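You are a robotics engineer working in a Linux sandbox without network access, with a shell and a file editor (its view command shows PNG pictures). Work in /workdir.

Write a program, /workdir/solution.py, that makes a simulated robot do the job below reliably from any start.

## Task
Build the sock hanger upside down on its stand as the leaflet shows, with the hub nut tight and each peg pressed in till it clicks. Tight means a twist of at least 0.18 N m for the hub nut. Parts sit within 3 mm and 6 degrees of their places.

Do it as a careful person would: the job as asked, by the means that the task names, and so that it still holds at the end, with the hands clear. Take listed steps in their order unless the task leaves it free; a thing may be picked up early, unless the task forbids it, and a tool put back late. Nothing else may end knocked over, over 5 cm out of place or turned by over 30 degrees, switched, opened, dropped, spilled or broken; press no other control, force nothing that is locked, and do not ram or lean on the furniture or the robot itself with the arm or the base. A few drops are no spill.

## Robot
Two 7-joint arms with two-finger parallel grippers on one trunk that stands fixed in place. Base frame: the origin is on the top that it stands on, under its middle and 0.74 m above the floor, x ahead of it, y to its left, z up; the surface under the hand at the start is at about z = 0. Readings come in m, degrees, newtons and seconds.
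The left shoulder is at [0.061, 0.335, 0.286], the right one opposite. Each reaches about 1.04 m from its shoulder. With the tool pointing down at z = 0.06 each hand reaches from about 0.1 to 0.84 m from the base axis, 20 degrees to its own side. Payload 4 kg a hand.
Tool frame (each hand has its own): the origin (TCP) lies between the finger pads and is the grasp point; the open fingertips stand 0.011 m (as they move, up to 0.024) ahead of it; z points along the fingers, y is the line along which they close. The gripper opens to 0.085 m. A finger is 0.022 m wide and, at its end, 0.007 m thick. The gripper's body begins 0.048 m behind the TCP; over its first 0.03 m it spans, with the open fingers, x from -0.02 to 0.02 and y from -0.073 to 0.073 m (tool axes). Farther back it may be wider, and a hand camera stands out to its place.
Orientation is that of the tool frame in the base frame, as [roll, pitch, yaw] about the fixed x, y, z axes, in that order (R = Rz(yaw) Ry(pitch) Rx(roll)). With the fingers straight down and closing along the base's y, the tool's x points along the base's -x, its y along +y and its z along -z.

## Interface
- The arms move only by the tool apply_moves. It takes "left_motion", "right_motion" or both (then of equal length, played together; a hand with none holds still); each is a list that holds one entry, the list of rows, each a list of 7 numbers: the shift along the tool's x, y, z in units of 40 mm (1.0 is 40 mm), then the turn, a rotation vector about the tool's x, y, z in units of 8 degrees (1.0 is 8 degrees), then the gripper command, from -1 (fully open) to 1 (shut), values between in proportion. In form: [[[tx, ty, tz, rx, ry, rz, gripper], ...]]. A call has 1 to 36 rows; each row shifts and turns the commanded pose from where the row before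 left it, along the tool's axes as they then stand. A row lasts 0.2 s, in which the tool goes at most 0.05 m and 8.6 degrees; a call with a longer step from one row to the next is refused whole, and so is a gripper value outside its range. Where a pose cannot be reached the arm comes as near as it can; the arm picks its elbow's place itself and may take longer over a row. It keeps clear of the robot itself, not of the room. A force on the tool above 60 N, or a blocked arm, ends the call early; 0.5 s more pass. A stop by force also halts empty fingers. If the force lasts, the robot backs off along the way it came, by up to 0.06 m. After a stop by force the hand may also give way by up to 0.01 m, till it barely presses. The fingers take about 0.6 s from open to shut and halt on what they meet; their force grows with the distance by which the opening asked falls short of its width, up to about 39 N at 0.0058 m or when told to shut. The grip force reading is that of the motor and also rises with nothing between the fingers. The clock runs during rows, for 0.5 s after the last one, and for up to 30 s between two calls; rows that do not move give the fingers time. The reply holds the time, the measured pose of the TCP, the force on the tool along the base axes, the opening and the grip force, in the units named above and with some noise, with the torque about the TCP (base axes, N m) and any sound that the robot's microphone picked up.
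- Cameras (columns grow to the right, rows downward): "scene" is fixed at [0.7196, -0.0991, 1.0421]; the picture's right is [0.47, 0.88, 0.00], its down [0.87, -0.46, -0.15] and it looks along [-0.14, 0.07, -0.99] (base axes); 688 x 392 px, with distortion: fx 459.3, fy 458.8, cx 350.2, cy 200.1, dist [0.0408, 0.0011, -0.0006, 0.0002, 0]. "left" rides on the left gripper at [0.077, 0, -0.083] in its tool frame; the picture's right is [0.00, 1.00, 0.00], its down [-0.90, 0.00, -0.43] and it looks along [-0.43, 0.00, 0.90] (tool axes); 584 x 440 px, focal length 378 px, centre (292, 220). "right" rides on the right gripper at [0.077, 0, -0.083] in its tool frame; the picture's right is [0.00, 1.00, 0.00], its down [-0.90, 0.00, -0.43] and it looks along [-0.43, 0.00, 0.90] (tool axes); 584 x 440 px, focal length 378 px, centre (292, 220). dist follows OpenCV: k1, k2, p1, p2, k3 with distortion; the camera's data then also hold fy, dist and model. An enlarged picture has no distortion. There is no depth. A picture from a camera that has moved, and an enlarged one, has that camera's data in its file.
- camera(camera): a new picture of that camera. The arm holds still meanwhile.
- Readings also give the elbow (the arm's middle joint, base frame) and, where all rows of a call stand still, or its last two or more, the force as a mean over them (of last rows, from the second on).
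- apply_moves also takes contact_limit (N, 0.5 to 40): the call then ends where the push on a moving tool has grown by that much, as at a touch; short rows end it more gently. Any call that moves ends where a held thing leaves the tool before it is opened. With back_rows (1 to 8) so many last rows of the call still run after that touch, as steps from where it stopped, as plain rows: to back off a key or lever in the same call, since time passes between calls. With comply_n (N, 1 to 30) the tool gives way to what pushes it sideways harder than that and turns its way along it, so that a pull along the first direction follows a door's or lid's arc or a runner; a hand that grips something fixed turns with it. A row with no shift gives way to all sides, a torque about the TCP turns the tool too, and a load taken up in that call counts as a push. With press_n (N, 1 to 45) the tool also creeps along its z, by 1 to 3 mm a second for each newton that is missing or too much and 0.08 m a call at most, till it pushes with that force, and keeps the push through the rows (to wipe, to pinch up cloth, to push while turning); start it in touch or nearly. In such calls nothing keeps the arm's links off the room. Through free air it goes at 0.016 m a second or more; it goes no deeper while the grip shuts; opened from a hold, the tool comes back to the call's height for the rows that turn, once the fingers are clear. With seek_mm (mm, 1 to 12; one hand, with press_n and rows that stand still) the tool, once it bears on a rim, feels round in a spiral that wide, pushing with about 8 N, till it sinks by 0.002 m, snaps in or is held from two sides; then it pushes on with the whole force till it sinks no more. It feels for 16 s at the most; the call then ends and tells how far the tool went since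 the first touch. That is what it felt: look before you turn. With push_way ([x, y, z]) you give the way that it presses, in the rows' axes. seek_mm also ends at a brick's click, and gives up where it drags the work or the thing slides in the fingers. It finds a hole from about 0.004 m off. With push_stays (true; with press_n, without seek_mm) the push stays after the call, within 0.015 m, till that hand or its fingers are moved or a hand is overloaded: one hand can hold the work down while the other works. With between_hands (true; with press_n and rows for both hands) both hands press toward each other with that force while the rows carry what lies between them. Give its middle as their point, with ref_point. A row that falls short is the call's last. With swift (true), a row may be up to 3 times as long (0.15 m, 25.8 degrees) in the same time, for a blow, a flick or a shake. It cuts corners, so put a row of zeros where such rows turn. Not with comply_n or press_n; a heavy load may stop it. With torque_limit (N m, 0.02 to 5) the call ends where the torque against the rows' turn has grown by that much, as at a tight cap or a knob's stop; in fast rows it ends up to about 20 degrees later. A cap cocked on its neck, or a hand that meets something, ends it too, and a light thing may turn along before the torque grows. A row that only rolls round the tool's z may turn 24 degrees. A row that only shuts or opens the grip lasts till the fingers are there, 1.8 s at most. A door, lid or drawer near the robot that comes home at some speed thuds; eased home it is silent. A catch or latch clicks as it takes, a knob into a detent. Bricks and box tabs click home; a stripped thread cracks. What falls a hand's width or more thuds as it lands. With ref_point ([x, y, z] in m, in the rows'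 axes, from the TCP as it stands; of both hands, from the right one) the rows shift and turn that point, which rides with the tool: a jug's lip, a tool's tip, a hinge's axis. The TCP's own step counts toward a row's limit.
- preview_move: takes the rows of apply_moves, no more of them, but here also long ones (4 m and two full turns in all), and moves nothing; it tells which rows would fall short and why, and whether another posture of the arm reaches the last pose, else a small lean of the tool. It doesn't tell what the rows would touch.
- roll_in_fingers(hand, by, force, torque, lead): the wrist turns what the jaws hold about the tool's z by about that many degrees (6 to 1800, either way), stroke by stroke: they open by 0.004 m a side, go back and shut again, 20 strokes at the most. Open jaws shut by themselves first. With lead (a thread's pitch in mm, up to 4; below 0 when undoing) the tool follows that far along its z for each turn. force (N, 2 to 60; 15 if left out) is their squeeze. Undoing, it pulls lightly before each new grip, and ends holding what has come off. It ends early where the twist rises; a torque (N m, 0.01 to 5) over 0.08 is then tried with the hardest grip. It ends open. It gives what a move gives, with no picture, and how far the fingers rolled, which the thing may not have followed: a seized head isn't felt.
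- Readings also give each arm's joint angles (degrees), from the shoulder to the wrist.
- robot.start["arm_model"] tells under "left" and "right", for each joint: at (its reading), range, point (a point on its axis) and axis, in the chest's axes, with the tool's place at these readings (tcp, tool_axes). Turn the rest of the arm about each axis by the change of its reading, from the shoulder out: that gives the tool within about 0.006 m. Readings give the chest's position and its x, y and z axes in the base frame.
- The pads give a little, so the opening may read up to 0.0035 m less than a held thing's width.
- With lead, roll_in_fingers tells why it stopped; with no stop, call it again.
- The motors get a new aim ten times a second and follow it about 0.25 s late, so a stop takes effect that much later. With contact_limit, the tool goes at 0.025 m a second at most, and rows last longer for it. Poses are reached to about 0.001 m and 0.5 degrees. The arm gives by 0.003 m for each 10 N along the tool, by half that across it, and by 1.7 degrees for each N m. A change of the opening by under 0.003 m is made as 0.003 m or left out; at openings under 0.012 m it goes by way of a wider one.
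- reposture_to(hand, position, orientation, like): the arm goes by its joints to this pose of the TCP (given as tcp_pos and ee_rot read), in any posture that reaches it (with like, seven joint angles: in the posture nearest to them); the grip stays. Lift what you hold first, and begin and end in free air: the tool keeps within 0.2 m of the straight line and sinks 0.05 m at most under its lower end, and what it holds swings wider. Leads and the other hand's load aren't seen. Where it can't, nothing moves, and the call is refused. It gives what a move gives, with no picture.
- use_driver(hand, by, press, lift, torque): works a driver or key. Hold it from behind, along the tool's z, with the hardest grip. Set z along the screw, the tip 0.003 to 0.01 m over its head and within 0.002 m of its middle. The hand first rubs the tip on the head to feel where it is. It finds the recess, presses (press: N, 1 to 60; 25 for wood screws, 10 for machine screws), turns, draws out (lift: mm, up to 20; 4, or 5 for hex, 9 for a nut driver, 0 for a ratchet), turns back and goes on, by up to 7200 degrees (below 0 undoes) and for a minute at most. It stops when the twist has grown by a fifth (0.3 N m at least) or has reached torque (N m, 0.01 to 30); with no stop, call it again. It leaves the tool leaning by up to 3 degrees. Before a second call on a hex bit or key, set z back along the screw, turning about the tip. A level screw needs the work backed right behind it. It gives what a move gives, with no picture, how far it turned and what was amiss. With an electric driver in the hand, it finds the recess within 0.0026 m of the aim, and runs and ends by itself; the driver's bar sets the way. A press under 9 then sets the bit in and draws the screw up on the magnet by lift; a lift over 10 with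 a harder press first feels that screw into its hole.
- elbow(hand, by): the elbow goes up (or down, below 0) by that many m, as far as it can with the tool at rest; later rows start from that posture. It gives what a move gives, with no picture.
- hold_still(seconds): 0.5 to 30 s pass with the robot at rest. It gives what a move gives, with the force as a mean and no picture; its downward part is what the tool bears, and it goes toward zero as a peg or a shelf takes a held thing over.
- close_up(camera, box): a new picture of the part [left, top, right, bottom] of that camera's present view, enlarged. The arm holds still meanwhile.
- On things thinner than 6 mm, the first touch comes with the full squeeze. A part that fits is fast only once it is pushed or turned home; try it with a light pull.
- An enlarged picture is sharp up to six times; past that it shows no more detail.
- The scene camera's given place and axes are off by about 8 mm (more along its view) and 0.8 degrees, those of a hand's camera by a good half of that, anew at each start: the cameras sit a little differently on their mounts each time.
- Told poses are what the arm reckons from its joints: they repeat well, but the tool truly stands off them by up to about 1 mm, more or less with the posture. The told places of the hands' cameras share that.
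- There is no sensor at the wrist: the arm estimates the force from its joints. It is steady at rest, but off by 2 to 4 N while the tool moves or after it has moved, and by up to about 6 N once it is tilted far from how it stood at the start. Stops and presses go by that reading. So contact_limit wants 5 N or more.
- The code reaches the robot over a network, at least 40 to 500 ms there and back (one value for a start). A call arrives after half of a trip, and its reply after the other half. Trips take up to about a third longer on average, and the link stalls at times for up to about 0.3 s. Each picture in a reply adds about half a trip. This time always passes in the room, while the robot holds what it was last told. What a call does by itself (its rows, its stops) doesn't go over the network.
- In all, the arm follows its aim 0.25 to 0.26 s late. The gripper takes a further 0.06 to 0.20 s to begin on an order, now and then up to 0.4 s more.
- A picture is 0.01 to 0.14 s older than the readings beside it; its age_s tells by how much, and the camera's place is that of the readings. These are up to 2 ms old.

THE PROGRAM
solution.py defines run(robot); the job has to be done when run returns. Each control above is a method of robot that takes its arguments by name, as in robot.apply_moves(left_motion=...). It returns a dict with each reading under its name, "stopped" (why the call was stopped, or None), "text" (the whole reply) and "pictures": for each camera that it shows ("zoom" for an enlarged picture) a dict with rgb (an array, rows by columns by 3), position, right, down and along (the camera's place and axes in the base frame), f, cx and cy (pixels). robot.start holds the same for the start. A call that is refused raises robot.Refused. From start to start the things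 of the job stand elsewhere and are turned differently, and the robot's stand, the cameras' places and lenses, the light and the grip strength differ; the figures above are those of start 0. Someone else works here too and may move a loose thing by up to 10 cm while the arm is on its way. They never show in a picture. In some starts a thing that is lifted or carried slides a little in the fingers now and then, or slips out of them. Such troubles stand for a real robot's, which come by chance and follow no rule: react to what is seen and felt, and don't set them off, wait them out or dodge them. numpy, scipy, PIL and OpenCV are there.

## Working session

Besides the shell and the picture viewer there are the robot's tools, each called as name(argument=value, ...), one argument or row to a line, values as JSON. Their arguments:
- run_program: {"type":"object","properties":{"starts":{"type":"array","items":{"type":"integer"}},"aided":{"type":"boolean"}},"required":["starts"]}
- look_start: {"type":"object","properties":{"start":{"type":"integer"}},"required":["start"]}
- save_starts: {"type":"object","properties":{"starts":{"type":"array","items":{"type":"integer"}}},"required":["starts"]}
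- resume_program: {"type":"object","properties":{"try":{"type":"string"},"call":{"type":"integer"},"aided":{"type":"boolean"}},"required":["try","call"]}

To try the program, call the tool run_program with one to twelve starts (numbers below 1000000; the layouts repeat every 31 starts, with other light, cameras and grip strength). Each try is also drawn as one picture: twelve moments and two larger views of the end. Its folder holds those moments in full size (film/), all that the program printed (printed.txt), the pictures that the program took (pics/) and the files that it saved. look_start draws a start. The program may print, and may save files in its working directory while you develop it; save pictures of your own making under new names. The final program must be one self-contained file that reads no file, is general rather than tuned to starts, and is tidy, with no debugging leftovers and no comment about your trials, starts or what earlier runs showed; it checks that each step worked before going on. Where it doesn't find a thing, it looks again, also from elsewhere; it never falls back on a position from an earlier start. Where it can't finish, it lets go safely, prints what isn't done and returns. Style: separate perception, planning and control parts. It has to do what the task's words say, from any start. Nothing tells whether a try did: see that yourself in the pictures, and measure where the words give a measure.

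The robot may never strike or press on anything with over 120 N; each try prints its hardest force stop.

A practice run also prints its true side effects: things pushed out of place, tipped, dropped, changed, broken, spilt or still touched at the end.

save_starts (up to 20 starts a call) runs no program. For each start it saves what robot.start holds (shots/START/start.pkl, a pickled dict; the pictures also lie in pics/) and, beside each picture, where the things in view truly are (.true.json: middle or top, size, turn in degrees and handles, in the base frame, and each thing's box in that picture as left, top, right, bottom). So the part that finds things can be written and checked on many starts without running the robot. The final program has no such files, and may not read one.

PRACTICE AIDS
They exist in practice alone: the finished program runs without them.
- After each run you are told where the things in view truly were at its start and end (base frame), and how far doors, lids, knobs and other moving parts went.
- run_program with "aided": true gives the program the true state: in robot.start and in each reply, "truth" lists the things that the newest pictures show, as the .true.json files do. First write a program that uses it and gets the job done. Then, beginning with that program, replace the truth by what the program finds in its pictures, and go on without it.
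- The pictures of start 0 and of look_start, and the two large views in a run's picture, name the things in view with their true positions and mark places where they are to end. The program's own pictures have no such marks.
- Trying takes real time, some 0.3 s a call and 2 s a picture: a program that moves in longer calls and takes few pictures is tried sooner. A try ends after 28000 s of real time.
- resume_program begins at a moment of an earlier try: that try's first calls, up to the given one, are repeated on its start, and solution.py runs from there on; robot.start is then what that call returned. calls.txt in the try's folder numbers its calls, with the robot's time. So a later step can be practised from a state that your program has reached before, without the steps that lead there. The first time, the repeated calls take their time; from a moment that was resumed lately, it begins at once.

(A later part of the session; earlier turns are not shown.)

View /workdir/pics/m1.png

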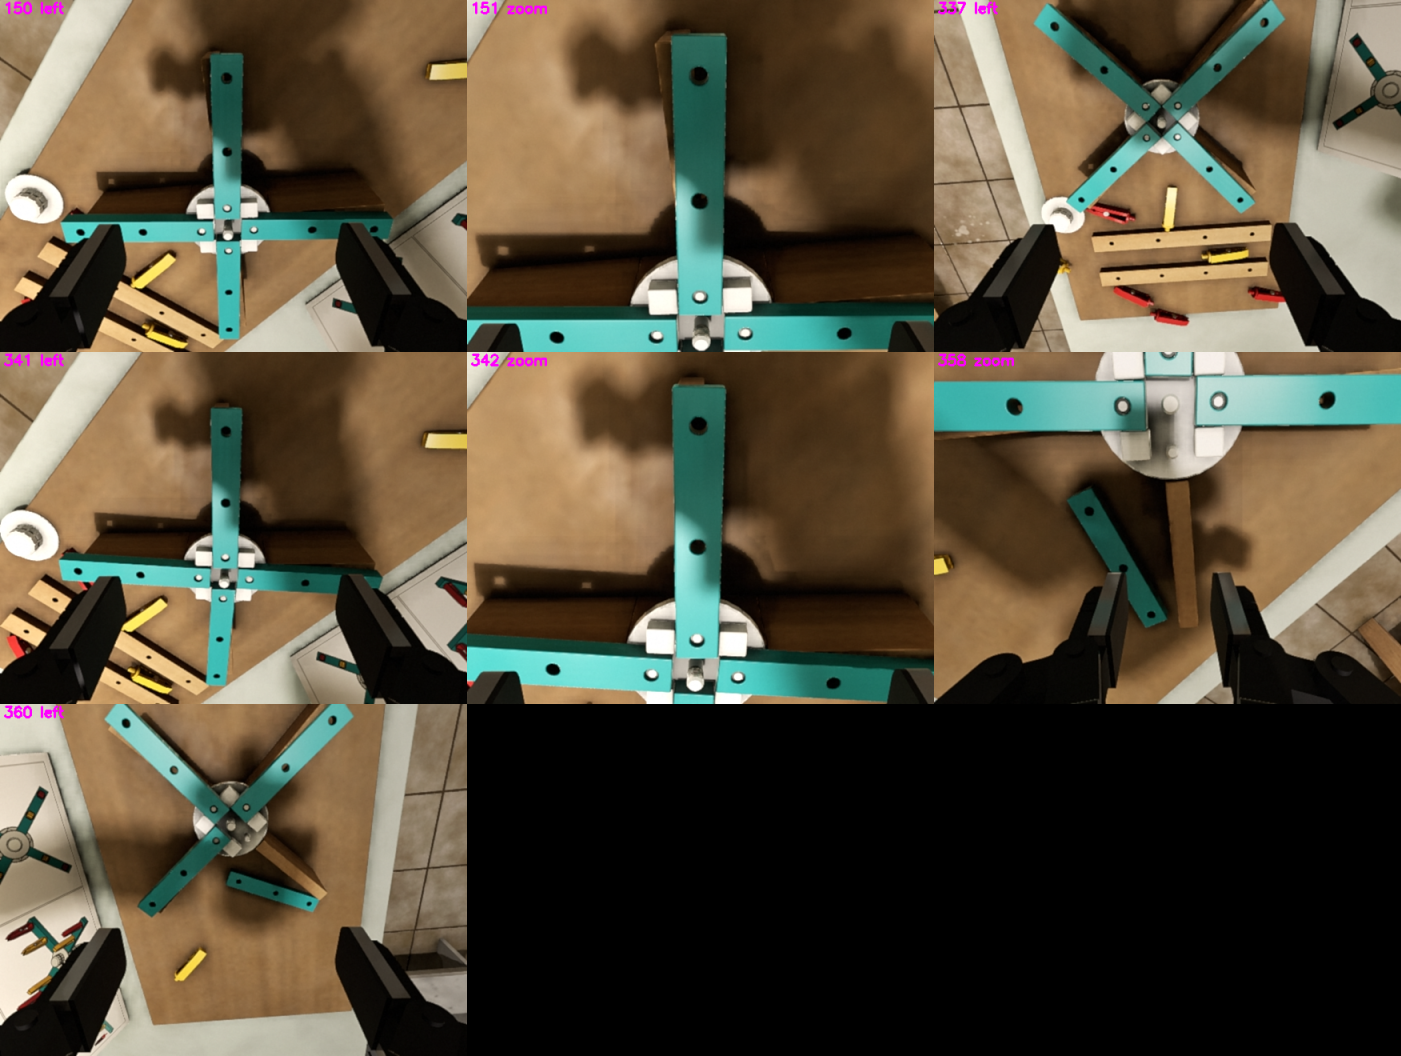

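View /workdir/pics/m2.png

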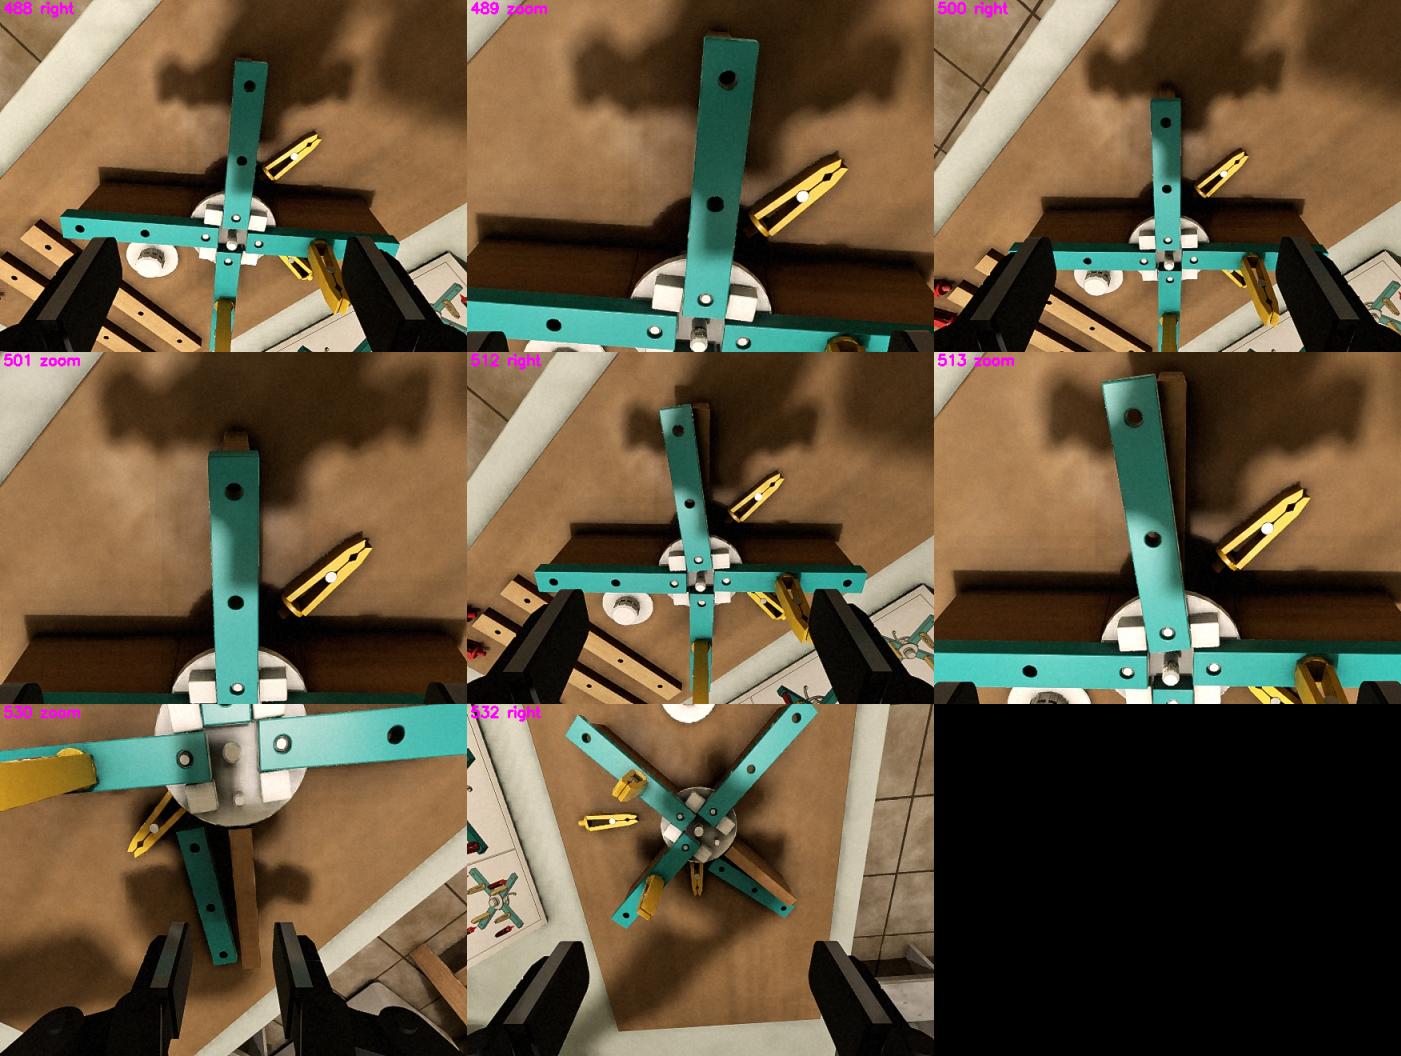

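```bash
cd /workdir; dev/tr 024_start18 128 153 190; echo ....; dev/tr 024_start18 334 362 190
```

```text
128 276.2 # camera right
128 276.2 fit_pose -> (<504.7 89.8 -0.3 y89.9 t0>, 0.8292)
128 276.2 find_parts -> (arm<624.4 -122.4 18.7 y-174.1 t0> s0.84, yellow<420.8 -125.2 18.8 y-144.1 t87> s0.80)
129 276.2 # close_up right box=(109, 35, 466, 303)
129 276.2 locate -> arm<625.0 -122.2 17.7 y7.9 t0> s0.97
129 276.2 inspect -> arm<625.0 -122.2 17.7 y7.9 t0> s0.97
129 276.2 pick (right, arm<625.0 -122.2 17.7 y7.9 t0> s0.97)
129 276.2 plan_grasp -> Grasp(<625.0 -122.2 38.7 y-172.1 t0> o34 w20 c2.1)
129 276.2 approach (right, arm<625.0 -122.2 17.7 y7.9 t0> s0.97, <625.0 -122.2 38.7 y-172.1 t0>, 0.034)
130 284.9 # R mv23 +8.7s <625.6 -122.4 67.0 y-171.9 t0> g34.6 F[-1, 0, 1] q14,54,-14,68,13,59,160 
131 284.9 # close_up right box=(45, 32, 533, 400)
131 284.9 fit_pose -> (<625.9 -122.0 17.7 y7.9 t0>, 0.9392)
132 286.9 # R mv2 +2.0s <625.9 -122.6 55.8 y-172.0 t0> g34.6 F[-2, 0, 0] q14,55,-13,69,13,58,160 
133 288.3 # R mv2 +1.4s <626.4 -121.1 55.9 y-172.0 t0> g34.6 F[-2, 2, -1] q14,55,-14,69,13,58,160 
134 289.6 # R mv2 +1.3s <626.0 -122.8 55.4 y-172.0 t0> g34.6 F[-2, 2, 0] q14,55,-14,69,13,58,160 
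134 289.6 approach -> <625.8 -121.9 38.7 y-172.1 t0>
135 291.4 # R mv2 cl=6 +1.8s <625.3 -122.0 38.4 y-172.5 t0> g34.6 F[-2, 0, 1] q14,56,-13,70,13,56,159 
135 291.4 feel -> -0.0002901
136 292.8 # R mv1 +1.4s <625.4 -121.9 38.7 y-172.5 t0> g20.2 F[-2, 0, 1] q14,56,-13,70,13,56,159 
136 292.8 shut_on -> True
137 294.1 # R mv2 +1.3s <625.9 -121.2 66.8 y-172.5 t0> g20.2 F[-1, -1, 0] q14,54,-14,68,13,59,159 
137 294.1 line_up (right, 3)
138 297.6 # R mv11 +3.5s <560.3 136.9 132.6 y-140.3 t0> g20.2 F[-1, 0, -1] q38,64,-20,34,18,84,170 
139 297.6 # close_up right box=(0, 0, 584, 440)
139 297.6 fit_load -> (Load(arm [-0.0, -0.6, 20.4, 0.2, 179.9, -0.2] w20), 0.8891)
139 297.6 fit_pose -> (<505.2 89.6 75.8 y129.7 t0>, 0.7817)
139 297.6 fit_pose -> (<505.2 89.6 75.8 y126.0 t0>, 0.7345)
139 297.6 fit_pose -> (<505.2 89.5 75.8 y131.7 t0>, 0.8362)
139 297.6 fit_pose -> (<505.2 89.5 75.8 y130.0 t0>, 0.8131)
139 297.6 line_up -> <559.7 136.2 102.3 y-140.1 t0>
139 297.6 lay_arm (right, 3, <559.7 136.2 102.3 y-140.1 t0>)
140 299.9 # R mv2 +2.3s <560.8 136.5 117.7 y-140.4 t0> g20.2 F[-2, 0, -1] q38,64,-20,36,18,82,170 
141 301.3 # R mv2 +1.4s <560.1 136.5 117.1 y-140.4 t0> g20.2 F[-2, 0, -1] q38,64,-20,36,18,82,170 
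142 303.2 # R mv2 cl=6 +1.9s <560.2 136.5 102.8 y-140.4 t0> g20.2 F[-1, 1, 1] q37,65,-20,38,19,80,170 stopped=stopped in row 2 (right hand): the force on the tool changed by as much as was a
142 303.2 feel -> 0.002512
143 304.6 # R mv1 +1.4s <560.1 136.5 102.7 y-140.4 t0> g33.8 F[0, 1, 0] q38,65,-20,38,19,80,170 
144 306.1 # R mv2 +1.5s <559.5 136.6 147.6 y-140.4 t0> g33.8 F[0, -1, -1] q38,63,-20,33,18,86,171 
145 306.1 # close_up right box=(0, 0, 584, 440)
145 306.1 fit_pose -> (<560.0 136.7 82.0 y39.7 t0>, 0.9392)
145 306.1 lay_arm -> True
145 306.1 PRINT Fitted arm 4 of 4.
145 306.1 check_the_arms ()
146 310.8 # R mv14 +4.7s <450.7 -420.3 329.7 y120.0 t0> g33.8 F[-1, 0, -1] q-16,13,-3,88,0,80,133 
147 313.8 # L mv10 +3.0s <503.5 89.9 225.5 y-5.4 t0> g85.3 F[0, -1, 0] q44,31,26,82,-14,70,-11 
148 313.8 # camera left
148 313.8 fit_pose -> (<504.4 88.7 75.9 y130.7 t0>, 0.5574)
148 313.8 fit_pose -> (<505.2 89.7 75.8 y126.8 t0>, 0.4609)
148 313.8 fit_pose -> (<504.5 88.0 75.9 y132.5 t0>, 0.5486)
148 313.8 fit_pose -> (<504.3 88.3 75.9 y130.0 t0>, 0.5154)
148 313.8 fit_pose -> (<459.2 143.5 82.7 y129.6 t0>, 0.728)
148 313.8 fit_pose -> (<450.4 42.1 82.8 y-140.2 t0>, 0.7839)
148 313.8 fit_pose -> (<551.3 33.4 84.1 y-50.5 t0>, 0.841)
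148 313.8 fit_pose -> (<548.1 31.6 81.9 y-54.7 t0>, 0.261)
148 313.8 fit_pose -> (<553.2 36.1 82.0 y-45.5 t0>, 0.3948)
148 313.8 fit_pose -> (<545.0 29.4 81.8 y-58.4 t0>, 0.2084)
148 313.8 fit_pose -> (<554.7 38.4 82.1 y-41.9 t0>, 0.2648)
148 313.8 fit_pose -> (<560.3 135.5 83.1 y39.4 t1>, 0.9109)
148 313.8 check_the_arms -> False
148 313.8 fit (arm, 2)
148 313.8 inspect (left, arm<550.4 33.4 81.9 y-50.0 t0> s0.50)
149 317.3 # L mv7 +3.5s <548.7 33.6 202.0 y-50.1 t0> g85.3 F[-1, 0, -1] q38,40,13,68,-9,73,25 
150 317.3 # camera left
150 317.3 fit_pose -> (<505.2 89.0 1.1 y89.8 t0>, 0.6853)
150 317.3 find_parts -> (arm<547.0 34.9 20.1 y131.8 t0> s0.68, hub nut<649.8 224.5 14.1 y89.8 t0> s0.82, yellow<503.5 223.1 20.2 y-96.2 t87> s0.81, yellow<422.2 321.0 20.2 y-168.2 t87> s0.73
151 317.3 # close_up left box=(113, 42, 456, 301)
151 317.3 locate -> arm<578.6 0.4 83.6 y129.4 t1> s0.80
151 317.3 locate -> arm<545.3 31.4 23.7 y39.5 t88> s0.67
151 317.3 inspect -> arm<545.3 31.4 23.7 y39.5 t88> s0.67
151 317.3 pick (left, arm<545.3 31.4 23.7 y39.5 t88> s0.67)
151 317.3 plan_grasp -> None
151 317.3 plan_drag -> (<549.4 6.6 57.6 y-135.2 t15>, [-0.026, -0.096, -0.0])
151 317.3 drag (left, <549.4 6.6 57.6 y-135.2 t15>, [-0.026, -0.096, -0.0])
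152 333.2 # L mv15 +15.9s <543.1 2.0 84.6 y-135.4 t15> g0.0 F[2, 0, 0] q43,49,2,76,17,55,84 
153 334.7 # L mv2 +1.5s <548.3 6.7 62.4 y-135.4 t15> g0.0 q42,50,2,77,17,52,84 
....
334 847.4 # R mv2 +1.4s <580.0 -26.4 77.6 y44.0 t15> g0.0 F[0, 1, 0] q19,49,-8,78,-10,47,28 
334 847.4 PRINT Trying again: the arm had to be drawn clear first.
334 847.4 fit (arm, 2)
334 847.4 search (arm)
334 847.4 take_stock ()
335 850.9 # R mv12 +3.5s <449.3 -419.0 331.1 y20.1 t0> g0.0 F[-2, 1, -1] q-8,12,6,88,-1,80,34 
336 854.5 # L mv9 +3.6s <503.7 88.0 277.1 y-94.1 t0> g85.3 F[1, 1, 0] q24,29,-8,74,4,78,63 
337 854.5 # camera left
337 854.5 fit_pose -> (<505.1 88.6 0.9 y89.8 t0>, 0.7523)
337 854.5 take_stock -> 
338 859.1 # L mv9 +4.6s <450.1 420.2 329.3 y-50.2 t0> g85.3 F[0, 1, -1] q-7,12,8,88,-2,80,65 
339 859.1 # camera scene
339 859.1 fit_pose -> (<486.3 85.6 10.5 y89.8 t1>, 0.7892)
339 859.1 find_parts -> (14)
339 859.1 find_parts -> (arm<552.8 34.7 91.5 y131.9 t0> s0.87, yellow<445.2 252.7 91.6 y-174.1 t87> s0.73, yellow<504.8 182.8 91.6 y-96.1 t87> s0.67, red<557.6 307.9 91.6 y143.9 t87> s0.75, 
339 859.1 locate -> arm<551.9 35.4 89.5 y-45.4 t5> s0.84
339 859.1 inspect (left, arm<551.9 35.4 89.5 y-45.4 t5> s0.84)
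340 867.3 # L mv10 +8.2s <551.8 34.9 208.9 y-45.5 t0> g85.3 F[0, 1, 0] q32,40,2,66,-1,74,16 
341 867.3 # camera left
341 867.3 fit_pose -> (<505.3 89.2 0.9 y89.8 t0>, 0.6947)
341 867.3 find_parts -> (arm<555.1 41.0 19.9 y131.8 t0> s0.70, hub nut<649.8 224.6 13.9 y89.8 t0> s0.72, yellow<503.6 223.2 20.0 y-96.2 t87> s0.82, yellow<424.1 315.3 20.0 y-174.2 t87> s0.73
342 867.3 # close_up left box=(113, 45, 456, 304)
342 867.3 locate -> arm<555.9 43.9 20.2 y43.1 t88> s1.00
342 867.3 find_parts -> (arm<553.1 37.0 92.9 y131.8 t0> s0.87, yellow<529.3 159.1 93.0 y-96.2 t87> s0.72, yellow<477.8 229.1 93.0 y-174.2 t87> s0.67, yellow<485.1 -88.1 93.0 y-138.2 t87> s0.
342 867.3 locate -> arm<582.5 4.4 86.2 y133.3 t7> s0.81
342 867.3 inspect -> arm<582.5 4.4 86.2 y133.3 t7> s0.81
342 867.3 pick (left, arm<582.5 4.4 86.2 y133.3 t7> s0.81)
342 867.3 plan_grasp -> Grasp(<583.8 6.7 107.1 y-46.7 t7> o34 w20 c0.3)
342 867.3 approach (left, arm<582.5 4.4 86.2 y133.3 t7> s0.81, <583.8 6.7 107.1 y-46.7 t7>, 0.034)
343 881.7 # L mv3 +14.4s <585.6 9.8 134.6 y-46.8 t7> g33.5 F[2, 0, -1] q27,50,-2,61,-6,69,21 
344 881.7 # close_up left box=(54, 48, 518, 398)
344 881.7 fit_pose -> (<582.9 5.3 86.2 y133.9 t7>, 0.5099)
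345 883.7 # L mv2 +2.0s <585.3 8.9 123.4 y-46.3 t7> g33.5 F[0, 1, 1] q27,51,-2,62,-6,68,21 
346 885.1 # L mv2 +1.4s <585.4 10.1 124.1 y-45.8 t7> g33.5 F[1, 0, -2] q27,51,-2,62,-6,68,20 
347 886.4 # L mv2 +1.3s <585.1 8.8 123.5 y-46.5 t7> g33.5 q27,51,-2,62,-6,68,21 
347 886.4 approach -> <584.2 7.6 107.1 y-46.1 t7>
348 888.3 # L mv2 cl=6 +1.9s <584.1 7.2 107.2 y-46.0 t7> g33.5 F[-1, 0, 0] q27,52,-2,64,-6,65,20 
348 888.3 feel -> 6.507e-05
349 889.8 # L mv1 +1.5s <584.5 7.4 107.5 y-46.1 t7> g20.5 q27,52,-2,64,-6,65,20 
349 889.8 shut_on -> True
350 891.3 # L mv2 +1.5s <585.7 10.8 135.1 y-45.9 t7> g20.5 F[0, 0, -1] q27,50,-2,62,-6,68,20 
350 891.3 line_up (left, 2)
351 896.9 # L mv23 +5.6s <551.3 34.7 132.5 y131.0 t0> g20.2 F[2, 0, 0] q53,49,44,75,-34,69,-138 
352 896.9 # close_up left box=(0, 0, 584, 440)
352 896.9 fit_load -> (Load(arm [-2.3, -0.5, 25.5, -0.4, 177.5, -0.1] w20), 0.5931)
352 896.9 fit_pose -> (<504.6 88.9 75.6 y132.4 t0>, 0.5902)
352 896.9 fit_pose -> (<505.0 88.5 75.5 y127.6 t0>, 0.4528)
352 896.9 fit_pose -> (<504.8 89.0 75.6 y132.9 t0>, 0.5818)
352 896.9 fit_pose -> (<504.6 88.7 75.6 y129.9 t0>, 0.4362)
352 896.9 line_up -> <550.3 34.9 107.1 y130.1 t3>
352 896.9 lay_arm (left, 2, <550.3 34.9 107.1 y130.1 t3>)
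353 900.6 # L mv2 +3.7s <549.6 35.2 121.9 y130.5 t3> g20.2 F[0, 2, -2] q53,52,44,72,-34,71,-139 
354 902.0 # L mv2 +1.4s <550.7 34.7 121.9 y130.0 t3> g20.2 F[0, 0, -2] q52,52,44,72,-34,72,-138 
355 904.0 # L mv2 cl=6 +2.0s <551.2 34.9 108.3 y130.0 t2> g20.2 F[1, -1, 0] q52,53,43,73,-34,70,-138 stopped=stopped in row 2 (left hand): the force on the tool changed by as much as was ask
355 904.0 feel -> 0.003172
356 905.4 # L mv1 +1.4s <551.2 34.9 108.2 y129.9 t2> g33.8 F[1, -1, 0] q52,53,43,73,-34,70,-138 
357 906.8 # L mv2 +1.4s <550.1 34.4 152.5 y130.0 t2> g33.8 F[-1, 1, 0] q52,50,44,70,-32,75,-140 
358 906.8 # close_up left box=(14, 0, 559, 409)
358 906.8 fit_pose -> (<550.6 34.7 81.2 y-50.4 t0>, 0.1928)
358 906.8 fit_pose -> (<547.9 32.5 81.6 y-54.2 t0>, 0.1802)
358 906.8 fit_pose -> (<552.1 35.0 81.6 y-45.3 t0>, 0.3208)
358 906.8 fit_pose -> (<545.2 29.7 81.8 y-58.4 t0>, 0.2417)
358 906.8 fit_pose -> (<557.0 40.0 81.6 y-42.3 t0>, 0.1912)
358 906.8 PRINT Trying again: the arm does not lie true on its pin.
358 906.8 fit (arm, 2)
358 906.8 search (arm)
358 906.8 take_stock ()
359 910.0 # L mv7 +3.2s <504.7 89.5 275.9 y84.6 t0> g85.3 F[0, 0, -2] q50,31,37,76,-18,79,-98 
360 910.0 # camera left
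360 910.0 fit_pose -> (<504.5 88.3 1.0 y89.8 t0>, 0.8558)
360 910.0 take_stock -> 
361 913.9 # L mv9 +3.9s <449.7 420.3 329.7 y109.9 t0> g85.3 F[0, 0, -1] q26,16,52,89,-12,81,-83 
362 913.9 # camera scene
362 913.9 fit_pose -> (<486.1 85.6 10.2 y89.8 t1>, 0.8121)
362 913.9 find_parts -> (arm<544.2 -19.4 20.0 y155.7 t0> s0.85, hub nut<649.4 228.1 14.0 y89.7 t0> s0.88, hub nut<396.5 461.4 14.0 y89.7 t0> s0.52, hub nut<312.6 479.8 14.0 y89.7 t0> s0.55, 
362 913.9 find_parts -> (arm<538.4 16.7 93.0 y155.7 t0> s0.69, yellow<440.6 -72.4 93.1 y-132.3 t87> s0.86)
362 913.9 locate -> arm<546.9 11.0 80.6 y-23.9 t15> s0.57
362 913.9 inspect (right, arm<544.2 -19.4 20.0 y155.7 t0> s0.85)
```

```bash
cd /workdir; dev/tr 024_start16 466 533 170 | grep -v "^[0-9 .]*# [LR] mv[0-9]* +" | head -130
```

```text
467 1244.9 # L mv2 cl=6 +1.7s <560.1 -157.9 113.2 y138.8 t0> g20.1 F[1, 1, -1] q42,66,-7,30,7,84,175 stopped=stopped in row 1 (left hand): the force on the tool changed b
468 1246.7 # L mv2 cl=7 +1.8s <559.9 -158.3 105.8 y138.4 t1> g20.1 F[0, 1, -1] q42,66,-8,33,7,80,175 stopped=stopped in row 2 (left hand): the force on the tool changed b
468 1246.7 feel -> 0.004847
471 1249.5 # close_up left box=(0, 0, 584, 440)
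471 1249.5 fit_pose -> (<558.2 -157.7 82.5 y-41.6 t1>, 0.9101)
471 1249.5 fit_pose -> (<558.2 -157.7 82.5 y-41.6 t1>, 0.9153)
471 1249.5 fit_pose -> (<560.8 -155.4 80.8 y-37.5 t0>, 0.2722)
471 1249.5 fit_pose -> (<552.8 -163.0 80.2 y-51.1 t0>, 0.2166)
471 1249.5 fit_pose -> (<563.1 -152.4 80.7 y-33.4 t0>, 0.2398)
471 1249.5 PRINT Trying again: the arm does not lie true on its pin.
471 1249.5 turn_arm_over (2)
475 1258.7 # camera right
475 1258.7 fit_pose -> (<504.8 -109.0 74.1 y137.1 t0>, 0.6672)
475 1258.7 fit_pose -> (<504.8 -108.9 74.1 y136.6 t0>, 0.6578)
475 1258.7 fit_pose -> (<505.0 -109.1 74.1 y138.1 t0>, 0.6871)
475 1258.7 turn_hub_to_its_stop ()
477 1261.1 # close_up right box=(141, 119, 437, 342)
477 1261.1 fit_pose -> (<505.1 -108.9 74.3 y136.9 t0>, 0.5866)
477 1261.1 fit_pose -> (<505.1 -108.8 74.3 y136.7 t0>, 0.5954)
477 1261.1 fit_pose -> (<505.1 -108.9 74.2 y142.1 t0>, 0.4782)
481 1267.6 # R mv2 cl=6 +1.6s <504.8 -109.1 112.7 y2.0 t0> g29.6 F[1, 0, -1] q8,41,-30,92,24,53,-44 
481 1267.6 feel -> 0.0002327
482 1269.2 shut_on -> True
483 1271.2 # R mv5 torque_limit=0.25 +2.0s <504.6 -109.0 112.9 y-7.5 t0> g7.1 F[0, -2, 0] q10,40,-27,92,22,53,-52 
483 1271.2 turn_against -> False
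486 1273.8 # close_up right box=(143, 118, 439, 341)
486 1273.8 fit_pose -> (<504.6 -108.7 74.4 y129.7 t0>, 0.5698)
486 1273.8 fit_pose -> (<504.7 -108.7 74.3 y128.7 t0>, 0.5355)
486 1273.8 fit_pose -> (<504.6 -108.7 74.3 y132.0 t0>, 0.5049)
486 1273.8 fit_pose -> (<504.7 -108.7 74.4 y130.1 t0>, 0.5476)
486 1273.8 fit (arm, 2)
486 1273.8 inspect (right, arm<558.4 -157.3 80.1 y-41.2 t0> s0.50)
488 1276.7 # camera right
488 1276.7 fit_pose -> (<505.1 -108.0 -1.9 y89.8 t0>, 0.757)
488 1276.7 find_parts -> (arm<550.9 -158.1 17.1 y131.8 t0> s0.68, hub nut<505.5 8.0 11.1 y89.8 t0> s0.61, yellow<500.8 -177.9 17.2 y89.8 t87> s0.59, yellow<391.1 -103.8 1
489 1276.7 # close_up right box=(117, 48, 466, 312)
489 1276.7 locate -> arm<574.9 -175.9 84.5 y-136.0 t88> s0.52
489 1276.7 locate -> yellow<503.8 -175.9 18.1 y89.5 t89> s0.79
489 1276.7 inspect -> arm<574.9 -175.9 84.5 y-136.0 t88> s0.52
489 1276.7 pick (right, arm<574.9 -175.9 84.5 y-136.0 t88> s0.52)
489 1276.7 plan_grasp -> Grasp(<556.4 -157.8 105.8 y-46.0 t2> o26 w12 c1.0)
489 1276.7 approach (right, arm<574.9 -175.9 84.5 y-136.0 t88> s0.52, <556.4 -157.8 105.8 y-46.0 t2>, 0.026)
491 1286.8 # close_up right box=(5, 0, 574, 428)
491 1286.8 fit_pose -> (<574.2 -176.6 84.5 y-135.9 t88>, 0.5256)
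494 1291.4 approach -> <555.7 -158.5 105.8 y-45.9 t2>
495 1293.2 # R mv2 cl=6 +1.8s <555.9 -158.5 106.0 y-46.0 t2> g26.5 q8,42,-17,88,13,52,-75 
495 1293.2 feel -> 0.0001518
496 1294.5 shut_on -> False
498 1297.1 PRINT Trying again: the fingers missed the arm.
498 1297.1 fit (arm, 2)
498 1297.1 inspect (right, arm<574.2 -176.6 84.5 y-135.9 t88> s0.52)
500 1298.7 # camera right
500 1298.7 fit_pose -> (<505.0 -107.9 -1.8 y89.8 t0>, 0.7383)
500 1298.7 find_parts -> (arm<550.8 -148.0 17.2 y131.8 t0> s0.69, yellow<498.5 -175.8 17.3 y95.8 t87> s0.58, red<629.8 161.7 17.3 y-96.2 t87> s0.36)
501 1298.7 # close_up right box=(115, 49, 464, 312)
501 1298.7 locate -> arm<559.5 -152.0 22.6 y44.5 t87> s0.93
501 1298.7 locate -> yellow<501.7 -175.0 18.1 y90.7 t87> s0.66
501 1298.7 find_parts -> (arm<558.8 -160.1 90.2 y131.8 t0> s0.82, yellow<534.7 -198.0 90.3 y89.8 t87> s0.48)
501 1298.7 locate -> arm<554.6 -156.7 88.3 y134.8 t6> s0.77
501 1298.7 inspect -> arm<554.6 -156.7 88.3 y134.8 t6> s0.77
501 1298.7 pick (right, arm<554.6 -156.7 88.3 y134.8 t6> s0.77)
501 1298.7 plan_grasp -> Grasp(<547.6 -149.8 110.4 y-45.2 t6> o34 w20 c0.7)
501 1298.7 approach (right, arm<554.6 -156.7 88.3 y134.8 t6> s0.77, <547.6 -149.8 110.4 y-45.2 t6>, 0.034)
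503 1315.0 # close_up right box=(31, 11, 543, 397)
503 1315.0 fit_pose -> (<553.4 -156.4 88.3 y135.1 t6>, 0.4971)
506 1319.7 approach -> <546.3 -149.5 110.4 y-44.9 t6>
507 1321.6 # R mv2 cl=6 +1.9s <546.1 -149.8 110.0 y-44.8 t6> g34.3 F[1, 1, -2] q6,43,-20,84,10,57,-71 
507 1321.6 feel -> -0.0004243
508 1323.3 shut_on -> False
510 1326.2 PRINT Trying again: the fingers missed the arm.
510 1326.2 fit (arm, 2)
510 1326.2 inspect (right, arm<553.4 -156.4 88.3 y135.1 t6> s0.77)
512 1328.2 # camera right
512 1328.2 fit_pose -> (<505.0 -108.1 -1.9 y89.8 t0>, 0.7395)
512 1328.2 find_parts -> (arm<560.9 -150.3 17.1 y143.8 t0> s0.70, hub nut<505.5 9.9 11.1 y89.8 t0> s0.67, yellow<500.7 -178.1 17.2 y89.8 t87> s0.55, yellow<393.0 -103.6 1
513 1328.2 # close_up right box=(114, 49, 465, 313)
513 1328.2 locate -> arm<587.9 -169.3 21.1 y52.3 t89> s0.25
513 1328.2 locate -> yellow<503.7 -175.8 17.8 y89.3 t88> s0.78
513 1328.2 find_parts -> (arm<560.8 -154.3 90.1 y143.8 t0> s0.85, yellow<530.5 -192.2 90.2 y95.8 t87> s0.44, yellow<454.9 -133.7 90.2 y173.8 t87> s0.41)
513 1328.2 locate -> arm<595.0 -179.6 80.1 y142.4 t3> s0.78
513 1328.2 inspect -> arm<595.0 -179.6 80.1 y142.4 t3> s0.78
513 1328.2 pick (right, arm<595.0 -179.6 80.1 y142.4 t3> s0.78)
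513 1328.2 plan_grasp -> Grasp(<596.0 -179.2 101.1 y-37.6 t3> o34 w20 c0.2)
513 1328.2 approach (right, arm<595.0 -179.6 80.1 y142.4 t3> s0.78, <596.0 -179.2 101.1 y-37.6 t3>, 0.034)
515 1343.2 # close_up right box=(43, 53, 526, 416)
515 1343.2 fit_pose -> (<594.6 -178.8 80.0 y142.1 t3>, 0.6209)
518 1347.9 approach -> <595.5 -178.4 101.0 y-37.9 t3>
519 1349.7 # R mv2 cl=6 +1.8s <595.4 -178.4 101.5 y-37.8 t3> g33.7 F[3, 2, 0] q6,48,-19,75,17,62,-66 
519 1349.7 feel -> 0.0004555
520 1351.0 shut_on -> True
521 1352.3 line_up (right, 2)
523 1357.5 # close_up right box=(0, 0, 584, 440)
523 1357.5 fit_load -> (Load(arm [-0.8, 0.4, 21.9, 0.0, -179.6, -0.1] w20), 0.6705)
523 1357.5 fit_pose -> (<504.6 -108.8 74.4 y130.4 t0>, 0.5366)
523 1357.5 fit_pose -> (<504.6 -108.8 74.4 y126.4 t0>, 0.5793)
523 1357.5 fit_pose -> (<504.6 -108.8 74.4 y134.4 t0>, 0.5955)
523 1357.5 fit_pose -> (<504.6 -108.8 74.5 y129.9 t0>, 0.5457)
523 1357.5 line_up -> <549.7 -163.4 102.4 y129.9 t0>
523 1357.5 lay_arm (right, 2, <549.7 -163.4 102.4 y129.9 t0>)
527 1364.1 # R mv2 cl=6 +1.8s <549.3 -162.7 101.7 y129.8 t1> g20.1 F[2, 1, 1] q-12,54,-58,88,50,66,73 
527 1364.1 feel -> 0.001286
530 1367.0 # close_up right box=(0, 0, 583, 439)
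530 1367.0 fit_pose -> (<551.2 -162.8 80.1 y-49.4 t0>, 0.2493)
530 1367.0 fit_pose -> (<548.2 -166.4 80.9 y-54.6 t0>, 0.2392)
530 1367.0 fit_pose -> (<552.3 -162.4 80.6 y-45.1 t0>, 0.4272)
530 1367.0 fit_pose -> (<544.3 -167.9 80.2 y-59.6 t0>, 0.3008)
530 1367.0 fit_pose -> (<553.6 -160.1 81.0 y-40.0 t0>, 0.4007)
530 1367.0 PRINT Trying again: the arm does not lie true on its pin.
530 1367.0 fit (arm, 2)
530 1367.0 search (arm)
530 1367.0 take_stock ()
532 1370.2 # camera right
532 1370.2 fit_pose -> (<504.6 -107.0 -2.1 y89.9 t0>, 0.7455)
532 1370.2 take_stock -> 
```

```bash
cd /workdir; cat runs/024_start18/printed.txt | cut -c1-150 | head -60; grep -n "take_nut_off\|screw ->\|nut_on_stud ->\|turn_arm_over" runs/024_start18/trace.txt runs/024_start16/trace.txt | cut -c1-260
```

```text
[45 96s] Trying again: the red peg slipped out of the left hand.
[87 195s] Fitted arm 1 of 4.
[105 231s] Fitted arm 2 of 4.
[126 271s] Fitted arm 3 of 4.
[145 306s] Fitted arm 4 of 4.
[157 340s] Trying again: the arm had to be drawn clear first.
[168 370s] Trying again: the fingers missed the arm.
[181 412s] Trying again: the arm had to be drawn clear first.
[196 448s] Trying again: the arm had to be drawn clear first.
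[210 492s] Trying again: the arm had to be drawn clear first.
[223 527s] Trying again: the arm had to be drawn clear first.
[235 560s] Trying again: the arm had to be drawn clear first.
[248 596s] Trying again: the fingers missed the arm.
[260 629s] Trying again: the arm had to be drawn clear first.
[275 667s] Trying again: the fingers missed the arm.
[289 710s] Trying again: the arm had to be drawn clear first.
[301 744s] Trying again: the arm had to be drawn clear first.
[307 772s] Trying again: the arm has moved.
[318 804s] Trying again: the arm had to be drawn clear first.
[334 847s] Trying again: the arm had to be drawn clear first.
[358 907s] Trying again: the arm does not lie true on its pin.
[373 946s] Trying again: the arm needs another grip.
[388 980s] Trying again: the arm slipped out of the right hand.
[410 1021s] Fitted arm 4 of 4.
[425 1047s] Trying again: the hub nut has slid in the fingers.
[452 1141s] Fitted hub nut 1 of 1.
[470 1269s] The hub nut is tight.
[530 1386s] Undoing the nut: arm 3 lies upside down.
[552 1511s] Trying again: the arm slipped out of the left hand.
[555 1515s] Trying again: the hub was not made out.
[559 1520s] Trying again: the hub was not made out.
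[563 1525s] Trying again: the hub was not made out.
[567 1530s] Trying again: the hub was not made out.
[571 1535s] Trying again: the hub was not made out.
[575 1540s] Trying again: the hub was not made out.
[579 1545s] Trying again: the hub was not made out.
[579 1545s] Stopped because the hub was not made out.
[580 1549s] Not done: fit 1 x arm, fit 1 x hub nut, fit 4 x yellow peg, fit 4 x red peg, tighten the hub nut, see that all pegs stand upright.
calls 580, t 1549, cpu 309
runs/024_start18/trace.txt:1105:449 1138.4   screw -> 
runs/024_start18/trace.txt:1111:452 1141.4   nut_on_stud -> hub nut<504.7 89.5 92.5 y130.0 t0> s0.71
runs/024_start18/trace.txt:1123:458 1212.6  screw -> 
runs/024_start18/trace.txt:1129:461 1215.3  nut_on_stud -> hub nut<505.4 90.0 90.1 y130.0 t0> s0.65
runs/024_start18/trace.txt:1135:465 1262.6  screw -> the twist at the wrist rose to the torque asked for
runs/024_start18/trace.txt:1145:470 1269.0  nut_on_stud -> hub nut<505.5 89.8 88.8 y130.0 t0> s0.68
runs/024_start18/trace.txt:1293:534 1398.1 take_nut_off ()
runs/024_start18/trace.txt:1301:540 1487.8  screw -> 
runs/024_start18/trace.txt:1308:543 1491.6 turn_arm_over (2)
runs/024_start18/trace.txt:1330:553 1512.7 turn_arm_over (2)
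runs/024_start18/trace.txt:1342:557 1517.3 turn_arm_over (2)
runs/024_start18/trace.txt:1354:561 1522.3 turn_arm_over (2)
runs/024_start18/trace.txt:1366:565 1527.4 turn_arm_over (2)
runs/024_start18/trace.txt:1378:569 1532.4 turn_arm_over (2)
runs/024_start18/trace.txt:1390:573 1537.6 turn_arm_over (2)
runs/024_start18/trace.txt:1402:577 1542.7 turn_arm_over (2)
runs/024_start16/trace.txt:487:198  481.2   screw -> 
runs/024_start16/trace.txt:493:201  483.9   nut_on_stud -> hub nut<504.6 -110.2 93.5 y133.2 t0> s0.67
runs/024_start16/trace.txt:507:209  548.6  screw -> 
runs/024_start16/trace.txt:513:212  551.3  nut_on_stud -> hub nut<505.3 -109.6 88.9 y133.2 t0> s0.76
runs/024_start16/trace.txt:520:217  612.4  screw -> the twist at the wrist rose to the torque asked for
runs/024_start16/trace.txt:530:222  619.1  nut_on_stud -> hub nut<505.0 -109.0 87.5 y133.2 t0> s0.75
runs/024_start16/trace.txt:950:416  973.7 take_nut_off ()
runs/024_start16/trace.txt:956:420 1045.6  screw -> 
runs/024_start16/trace.txt:962:423 1048.2  nut_on_stud -> hub nut<504.7 -108.6 89.9 y139.9 t0> s0.69
runs/024_start16/trace.txt:970:429 1136.9  screw -> 
runs/024_start16/trace.txt:976:432 1139.8  nut_on_stud -> hub nut<504.4 -108.6 92.9 y139.9 t0> s0.69
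runs/024_start16/trace.txt:984:438 1175.9  screw -> it has come off its thread and is still held
runs/024_start16/trace.txt:996:444 1189.1 turn_arm_over (2)
runs/024_start16/trace.txt:1051:471 1249.5 turn_arm_over (2)
runs/024_start16/trace.txt:1433:630 1611.1   screw -> 
runs/024_start16/trace.txt:1439:633 1613.8   nut_on_stud -> hub nut<504.7 -110.1 93.6 y130.0 t0> s0.70
runs/024_start16/trace.txt:1451:639 1685.1  screw -> 
runs/024_start16/trace.txt:1457:642 1687.7  nut_on_stud -> hub nut<504.9 -108.9 89.1 y130.0 t0> s0.68
runs/024_start16/trace.txt:1463:646 1736.0  screw -> the twist at the wrist rose to the torque asked for
runs/024_start16/trace.txt:1473:651 1741.7  nut_on_stud -> hub nut<505.0 -109.1 87.3 y130.0 t0> s0.74
```

```bash
cd /workdir; dev/tr 024_start18 484 556 200 | grep -v "^[0-9 .]*# [LR] mv[0-9]* +" | head -90; cd dev; python rp.py 024_start18 543 547 555
```

```text
484 1293.5 inspect (left, red<584.3 225.9 21.1 y158.7 t89> s0.77)
486 1296.2 # camera left
486 1296.2 fit_pose -> (<505.0 89.2 1.3 y89.8 t0>, 0.8121)
486 1296.2 find_parts -> (yellow<499.4 221.2 20.4 y-96.2 t87> s0.81, yellow<424.0 313.5 20.4 y179.8 t87> s0.78, yellow<680.2 311.4 20.4 y149.8 t87> s0.69, red<570.7 386.1 20.4 y143.8 t87> s0.82, red<5
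487 1296.2 # close_up left box=(139, 67, 422, 280)
487 1296.2 locate -> red<585.5 225.6 21.1 y158.1 t88> s0.87
487 1296.2 inspect -> red<585.5 225.6 21.1 y158.1 t88> s0.87
487 1296.2 plan_grasp -> Grasp(<585.3 226.0 40.6 y-21.7 t12> o24 w15 c3.5)
487 1296.2 look_over (-9.185e-18, -0.05, (270), 0.16)
490 1302.6 # camera left
490 1302.6 fit_pose -> (<504.7 89.2 1.0 y89.8 t0>, 0.8172)
490 1302.6 find_parts -> (yellow<424.5 -129.9 20.1 y-138.2 t87> s0.85, yellow<500.9 223.2 20.1 y-96.2 t87> s0.81, yellow<423.4 315.6 20.1 y173.8 t87> s0.74, red<585.3 229.7 20.1 y155.8 t87> s0.64)
490 1302.6 look_over (-0.05, 6.123e-18, (180), 0.16)
492 1307.6 # camera left
492 1307.6 fit_pose -> (<505.1 88.9 0.9 y89.8 t0>, 0.8544)
492 1307.6 find_parts -> (yellow<505.4 230.9 20.1 y-96.2 t87> s0.84, yellow<425.9 317.2 20.1 y179.8 t87> s0.82, red<568.3 235.2 20.1 y-132.2 t87> s0.33)
492 1307.6 look_over (3.062e-18, 0.05, (90), 0.16)
494 1312.6 # camera left
494 1312.6 fit_pose -> (<505.1 88.9 1.0 y89.8 t0>, 0.827)
494 1312.6 find_parts -> (yellow<507.2 222.9 20.1 y-102.2 t87> s0.84)
494 1312.6 look_over (0.05, 0, (0), 0.16)
496 1322.1 # camera left
496 1322.1 fit_pose -> (<504.7 88.1 0.8 y89.8 t0>, 0.888)
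496 1322.1 find_parts -> (yellow<422.3 -126.9 19.9 y-138.2 t87> s0.69, yellow<504.9 218.1 19.9 y-102.2 t87> s0.61, red<587.4 224.4 19.9 y161.8 t87> s0.60)
496 1322.1 fit (yellow peg, 2)
496 1322.1 inspect (left, yellow<507.2 222.9 20.1 y-102.2 t87> s0.84)
498 1325.4 # camera left
498 1325.4 fit_pose -> (<504.5 88.7 1.0 y89.7 t0>, 0.7046)
498 1325.4 find_parts -> (yellow<425.6 311.0 20.1 y179.7 t87> s0.91, yellow<504.7 220.7 20.1 y-102.3 t87> s0.87, red<587.3 223.1 20.1 y155.7 t87> s0.63)
499 1325.4 # close_up left box=(148, 70, 427, 280)
499 1325.4 locate -> yellow<505.8 227.2 20.5 y79.8 t88> s0.82
499 1325.4 locate -> red<585.0 225.3 21.2 y158.2 t89> s0.64
499 1325.4 inspect -> yellow<505.8 227.2 20.5 y79.8 t88> s0.82
499 1325.4 pick (left, yellow<505.8 227.2 20.5 y79.8 t88> s0.82)
499 1325.4 plan_grasp -> Grasp(<506.8 233.3 40.9 y79.8 t2> o26 w12 c0.3)
499 1325.4 approach (left, yellow<505.8 227.2 20.5 y79.8 t88> s0.82, <506.8 233.3 40.9 y79.8 t2>, 0.0261)
501 1334.1 # close_up left box=(148, 149, 426, 359)
501 1334.1 fit_pose -> (<505.9 227.4 20.6 y79.8 t88>, 0.7604)
503 1337.5 approach -> <507.0 233.4 41.0 y79.8 t2>
504 1339.3 # L mv2 cl=6 +1.8s <506.7 233.2 40.6 y80.0 t3> g26.3 F[3, 0, 0] q32,43,27,105,-25,38,-71 
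504 1339.3 feel -> -0.0004227
505 1340.8 shut_on -> True
506 1342.1 hand_over (left, right)
506 1342.1 plan_handover -> (<505.5 327.6 110.0 y90.3 t45>, <-40.5 -0.0 19.8 y0.0 t90>)
508 1344.7 # close_up left box=(124, 170, 450, 416)
508 1344.7 fit_load -> (Load(yellow peg [-6.4, -0.7, 17.7, -128.5, -0.1, -126.0] w12), 0.7389)
510 1352.6 # R mv2 cl=6 +2.8s <504.6 286.7 123.6 y-89.9 t46> g30.2 F[1, 0, -1] q40,55,-3,72,-61,36,-85 
510 1352.6 feel -> -0.00128
511 1354.1 shut_on -> True
515 1362.4 line_up (right, 2)
517 1366.1 # close_up right box=(122, 106, 452, 355)
517 1366.1 fit_load -> (Load(yellow peg [0.9, -0.5, 32.8, -0.1, 1.4, 0.1] w12), 0.7182)
517 1366.1 fit_pose -> (<555.9 40.0 83.2 y-44.9 t0>, 0.939)
517 1366.1 line_up -> <552.9 42.2 146.4 y-44.8 t1>
517 1366.1 press_peg (right, 2, <552.9 42.2 146.4 y-44.8 t1>)
517 1366.1 find_hole (right, <552.9 42.2 146.4 y-44.8 t1>, <553.4 42.5 113.6 y-44.9 t0>)
519 1370.5 # R mv2 cl=6 +2.2s <553.1 42.7 144.9 y-44.8 t1> g11.9 F[-1, 0, 0] q43,50,17,60,-15,72,-73 stopped=stopped in row 2 (right hand): the force on the tool changed by as much as was asked; the c
519 1370.5 feel -> 0.007588
519 1370.5 find_hole -> -0.001512
520 1373.0 # R mv8 press_n=36 push_way=(0.02618, -1.214e-16, 0.9997) +2.5s <554.2 43.7 144.8 y-44.8 t1> g11.9 F[-12, -6, 35] q44,50,17,60,-15,72,-73 
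523 1376.5 press -> False
524 1379.1 # R mv8 press_n=44 push_way=(0.02792, 0.005234, 0.9996) +2.6s <553.9 43.5 140.4 y-44.8 t2> g11.9 F[-12, -7, 40] q43,50,16,60,-15,71,-73 
526 1381.5 press -> False
527 1381.5 # close_up right box=(99, 107, 483, 397)
527 1381.5 fit_pose -> (<557.3 40.1 83.2 y-44.5 t0>, 0.9825)
527 1381.5 fit_pose -> (<554.8 42.6 113.1 y-43.2 t1>, 0.6768)
527 1381.5 fit_pose -> (<555.0 42.9 118.8 y-44.7 t1>, 0.5123)
527 1381.5 fit_pose -> (<555.0 42.9 121.7 y-44.1 t1>, 0.4813)
527 1381.5 peg_height -> -0.0005012
527 1381.5 draw_peg_out (right, 2)
529 1383.7 # close_up right box=(55, 15, 513, 361)
529 1383.7 fit_pose -> (<557.0 39.9 81.8 y-44.6 t0>, 0.9757)
529 1383.7 fit_pose -> (<557.0 39.9 82.5 y-44.6 t0>, 0.9854)
529 1383.7 fit_pose -> (<557.0 39.8 83.3 y-44.5 t0>, 0.9853)
530 1385.7 draw_peg_out -> True
530 1385.7 PRINT Undoing the nut: arm 3 lies upside down.
530 1385.7 put_aside (right)
530 1385.7 plan_put_aside -> <521.2 -47.9 60.7 y135.0 t45>
532 1395.3 # R mv2 cl=6 +2.6s <521.4 -49.2 55.7 y134.9 t45> g11.9 F[0, 1, 0] q-4,72,-40,62,-2,76,117 stopped=stopped in row 2 (right hand): the force on the tool changed by as much as was asked; the c
532 1395.3 feel -> 0.00697
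534 1398.1 take_nut_off ()
539 1409.4 # L mv2 cl=6 +1.9s <507.3 90.5 117.3 y0.3 t0> g41.8 F[0, 1, 0] q26,38,-4,90,3,53,-31 
539 1409.4 feel -> 4.518e-05
540 1487.8 # L roll_in_fingers by=-1080 torque=1.2 lead=-1.25 +78.4s <505.9 88.8 120.9 y169.7 t1> g42.1 F[0, 2, 1] q56,44,47,92,-36,60,-168 fingers rolled=-890.0 strokes=6
540 1487.8 screw -> 
540 1487.8 nut_on_stud (left)
543 1491.6 # close_up left box=(174, 137, 420, 322)
543 1491.6 fit_pose -> (<504.4 88.9 93.3 y139.6 t0>, 0.6521)
543 1491.6 turn_arm_over (2)
545 1495.3 # camera left
```

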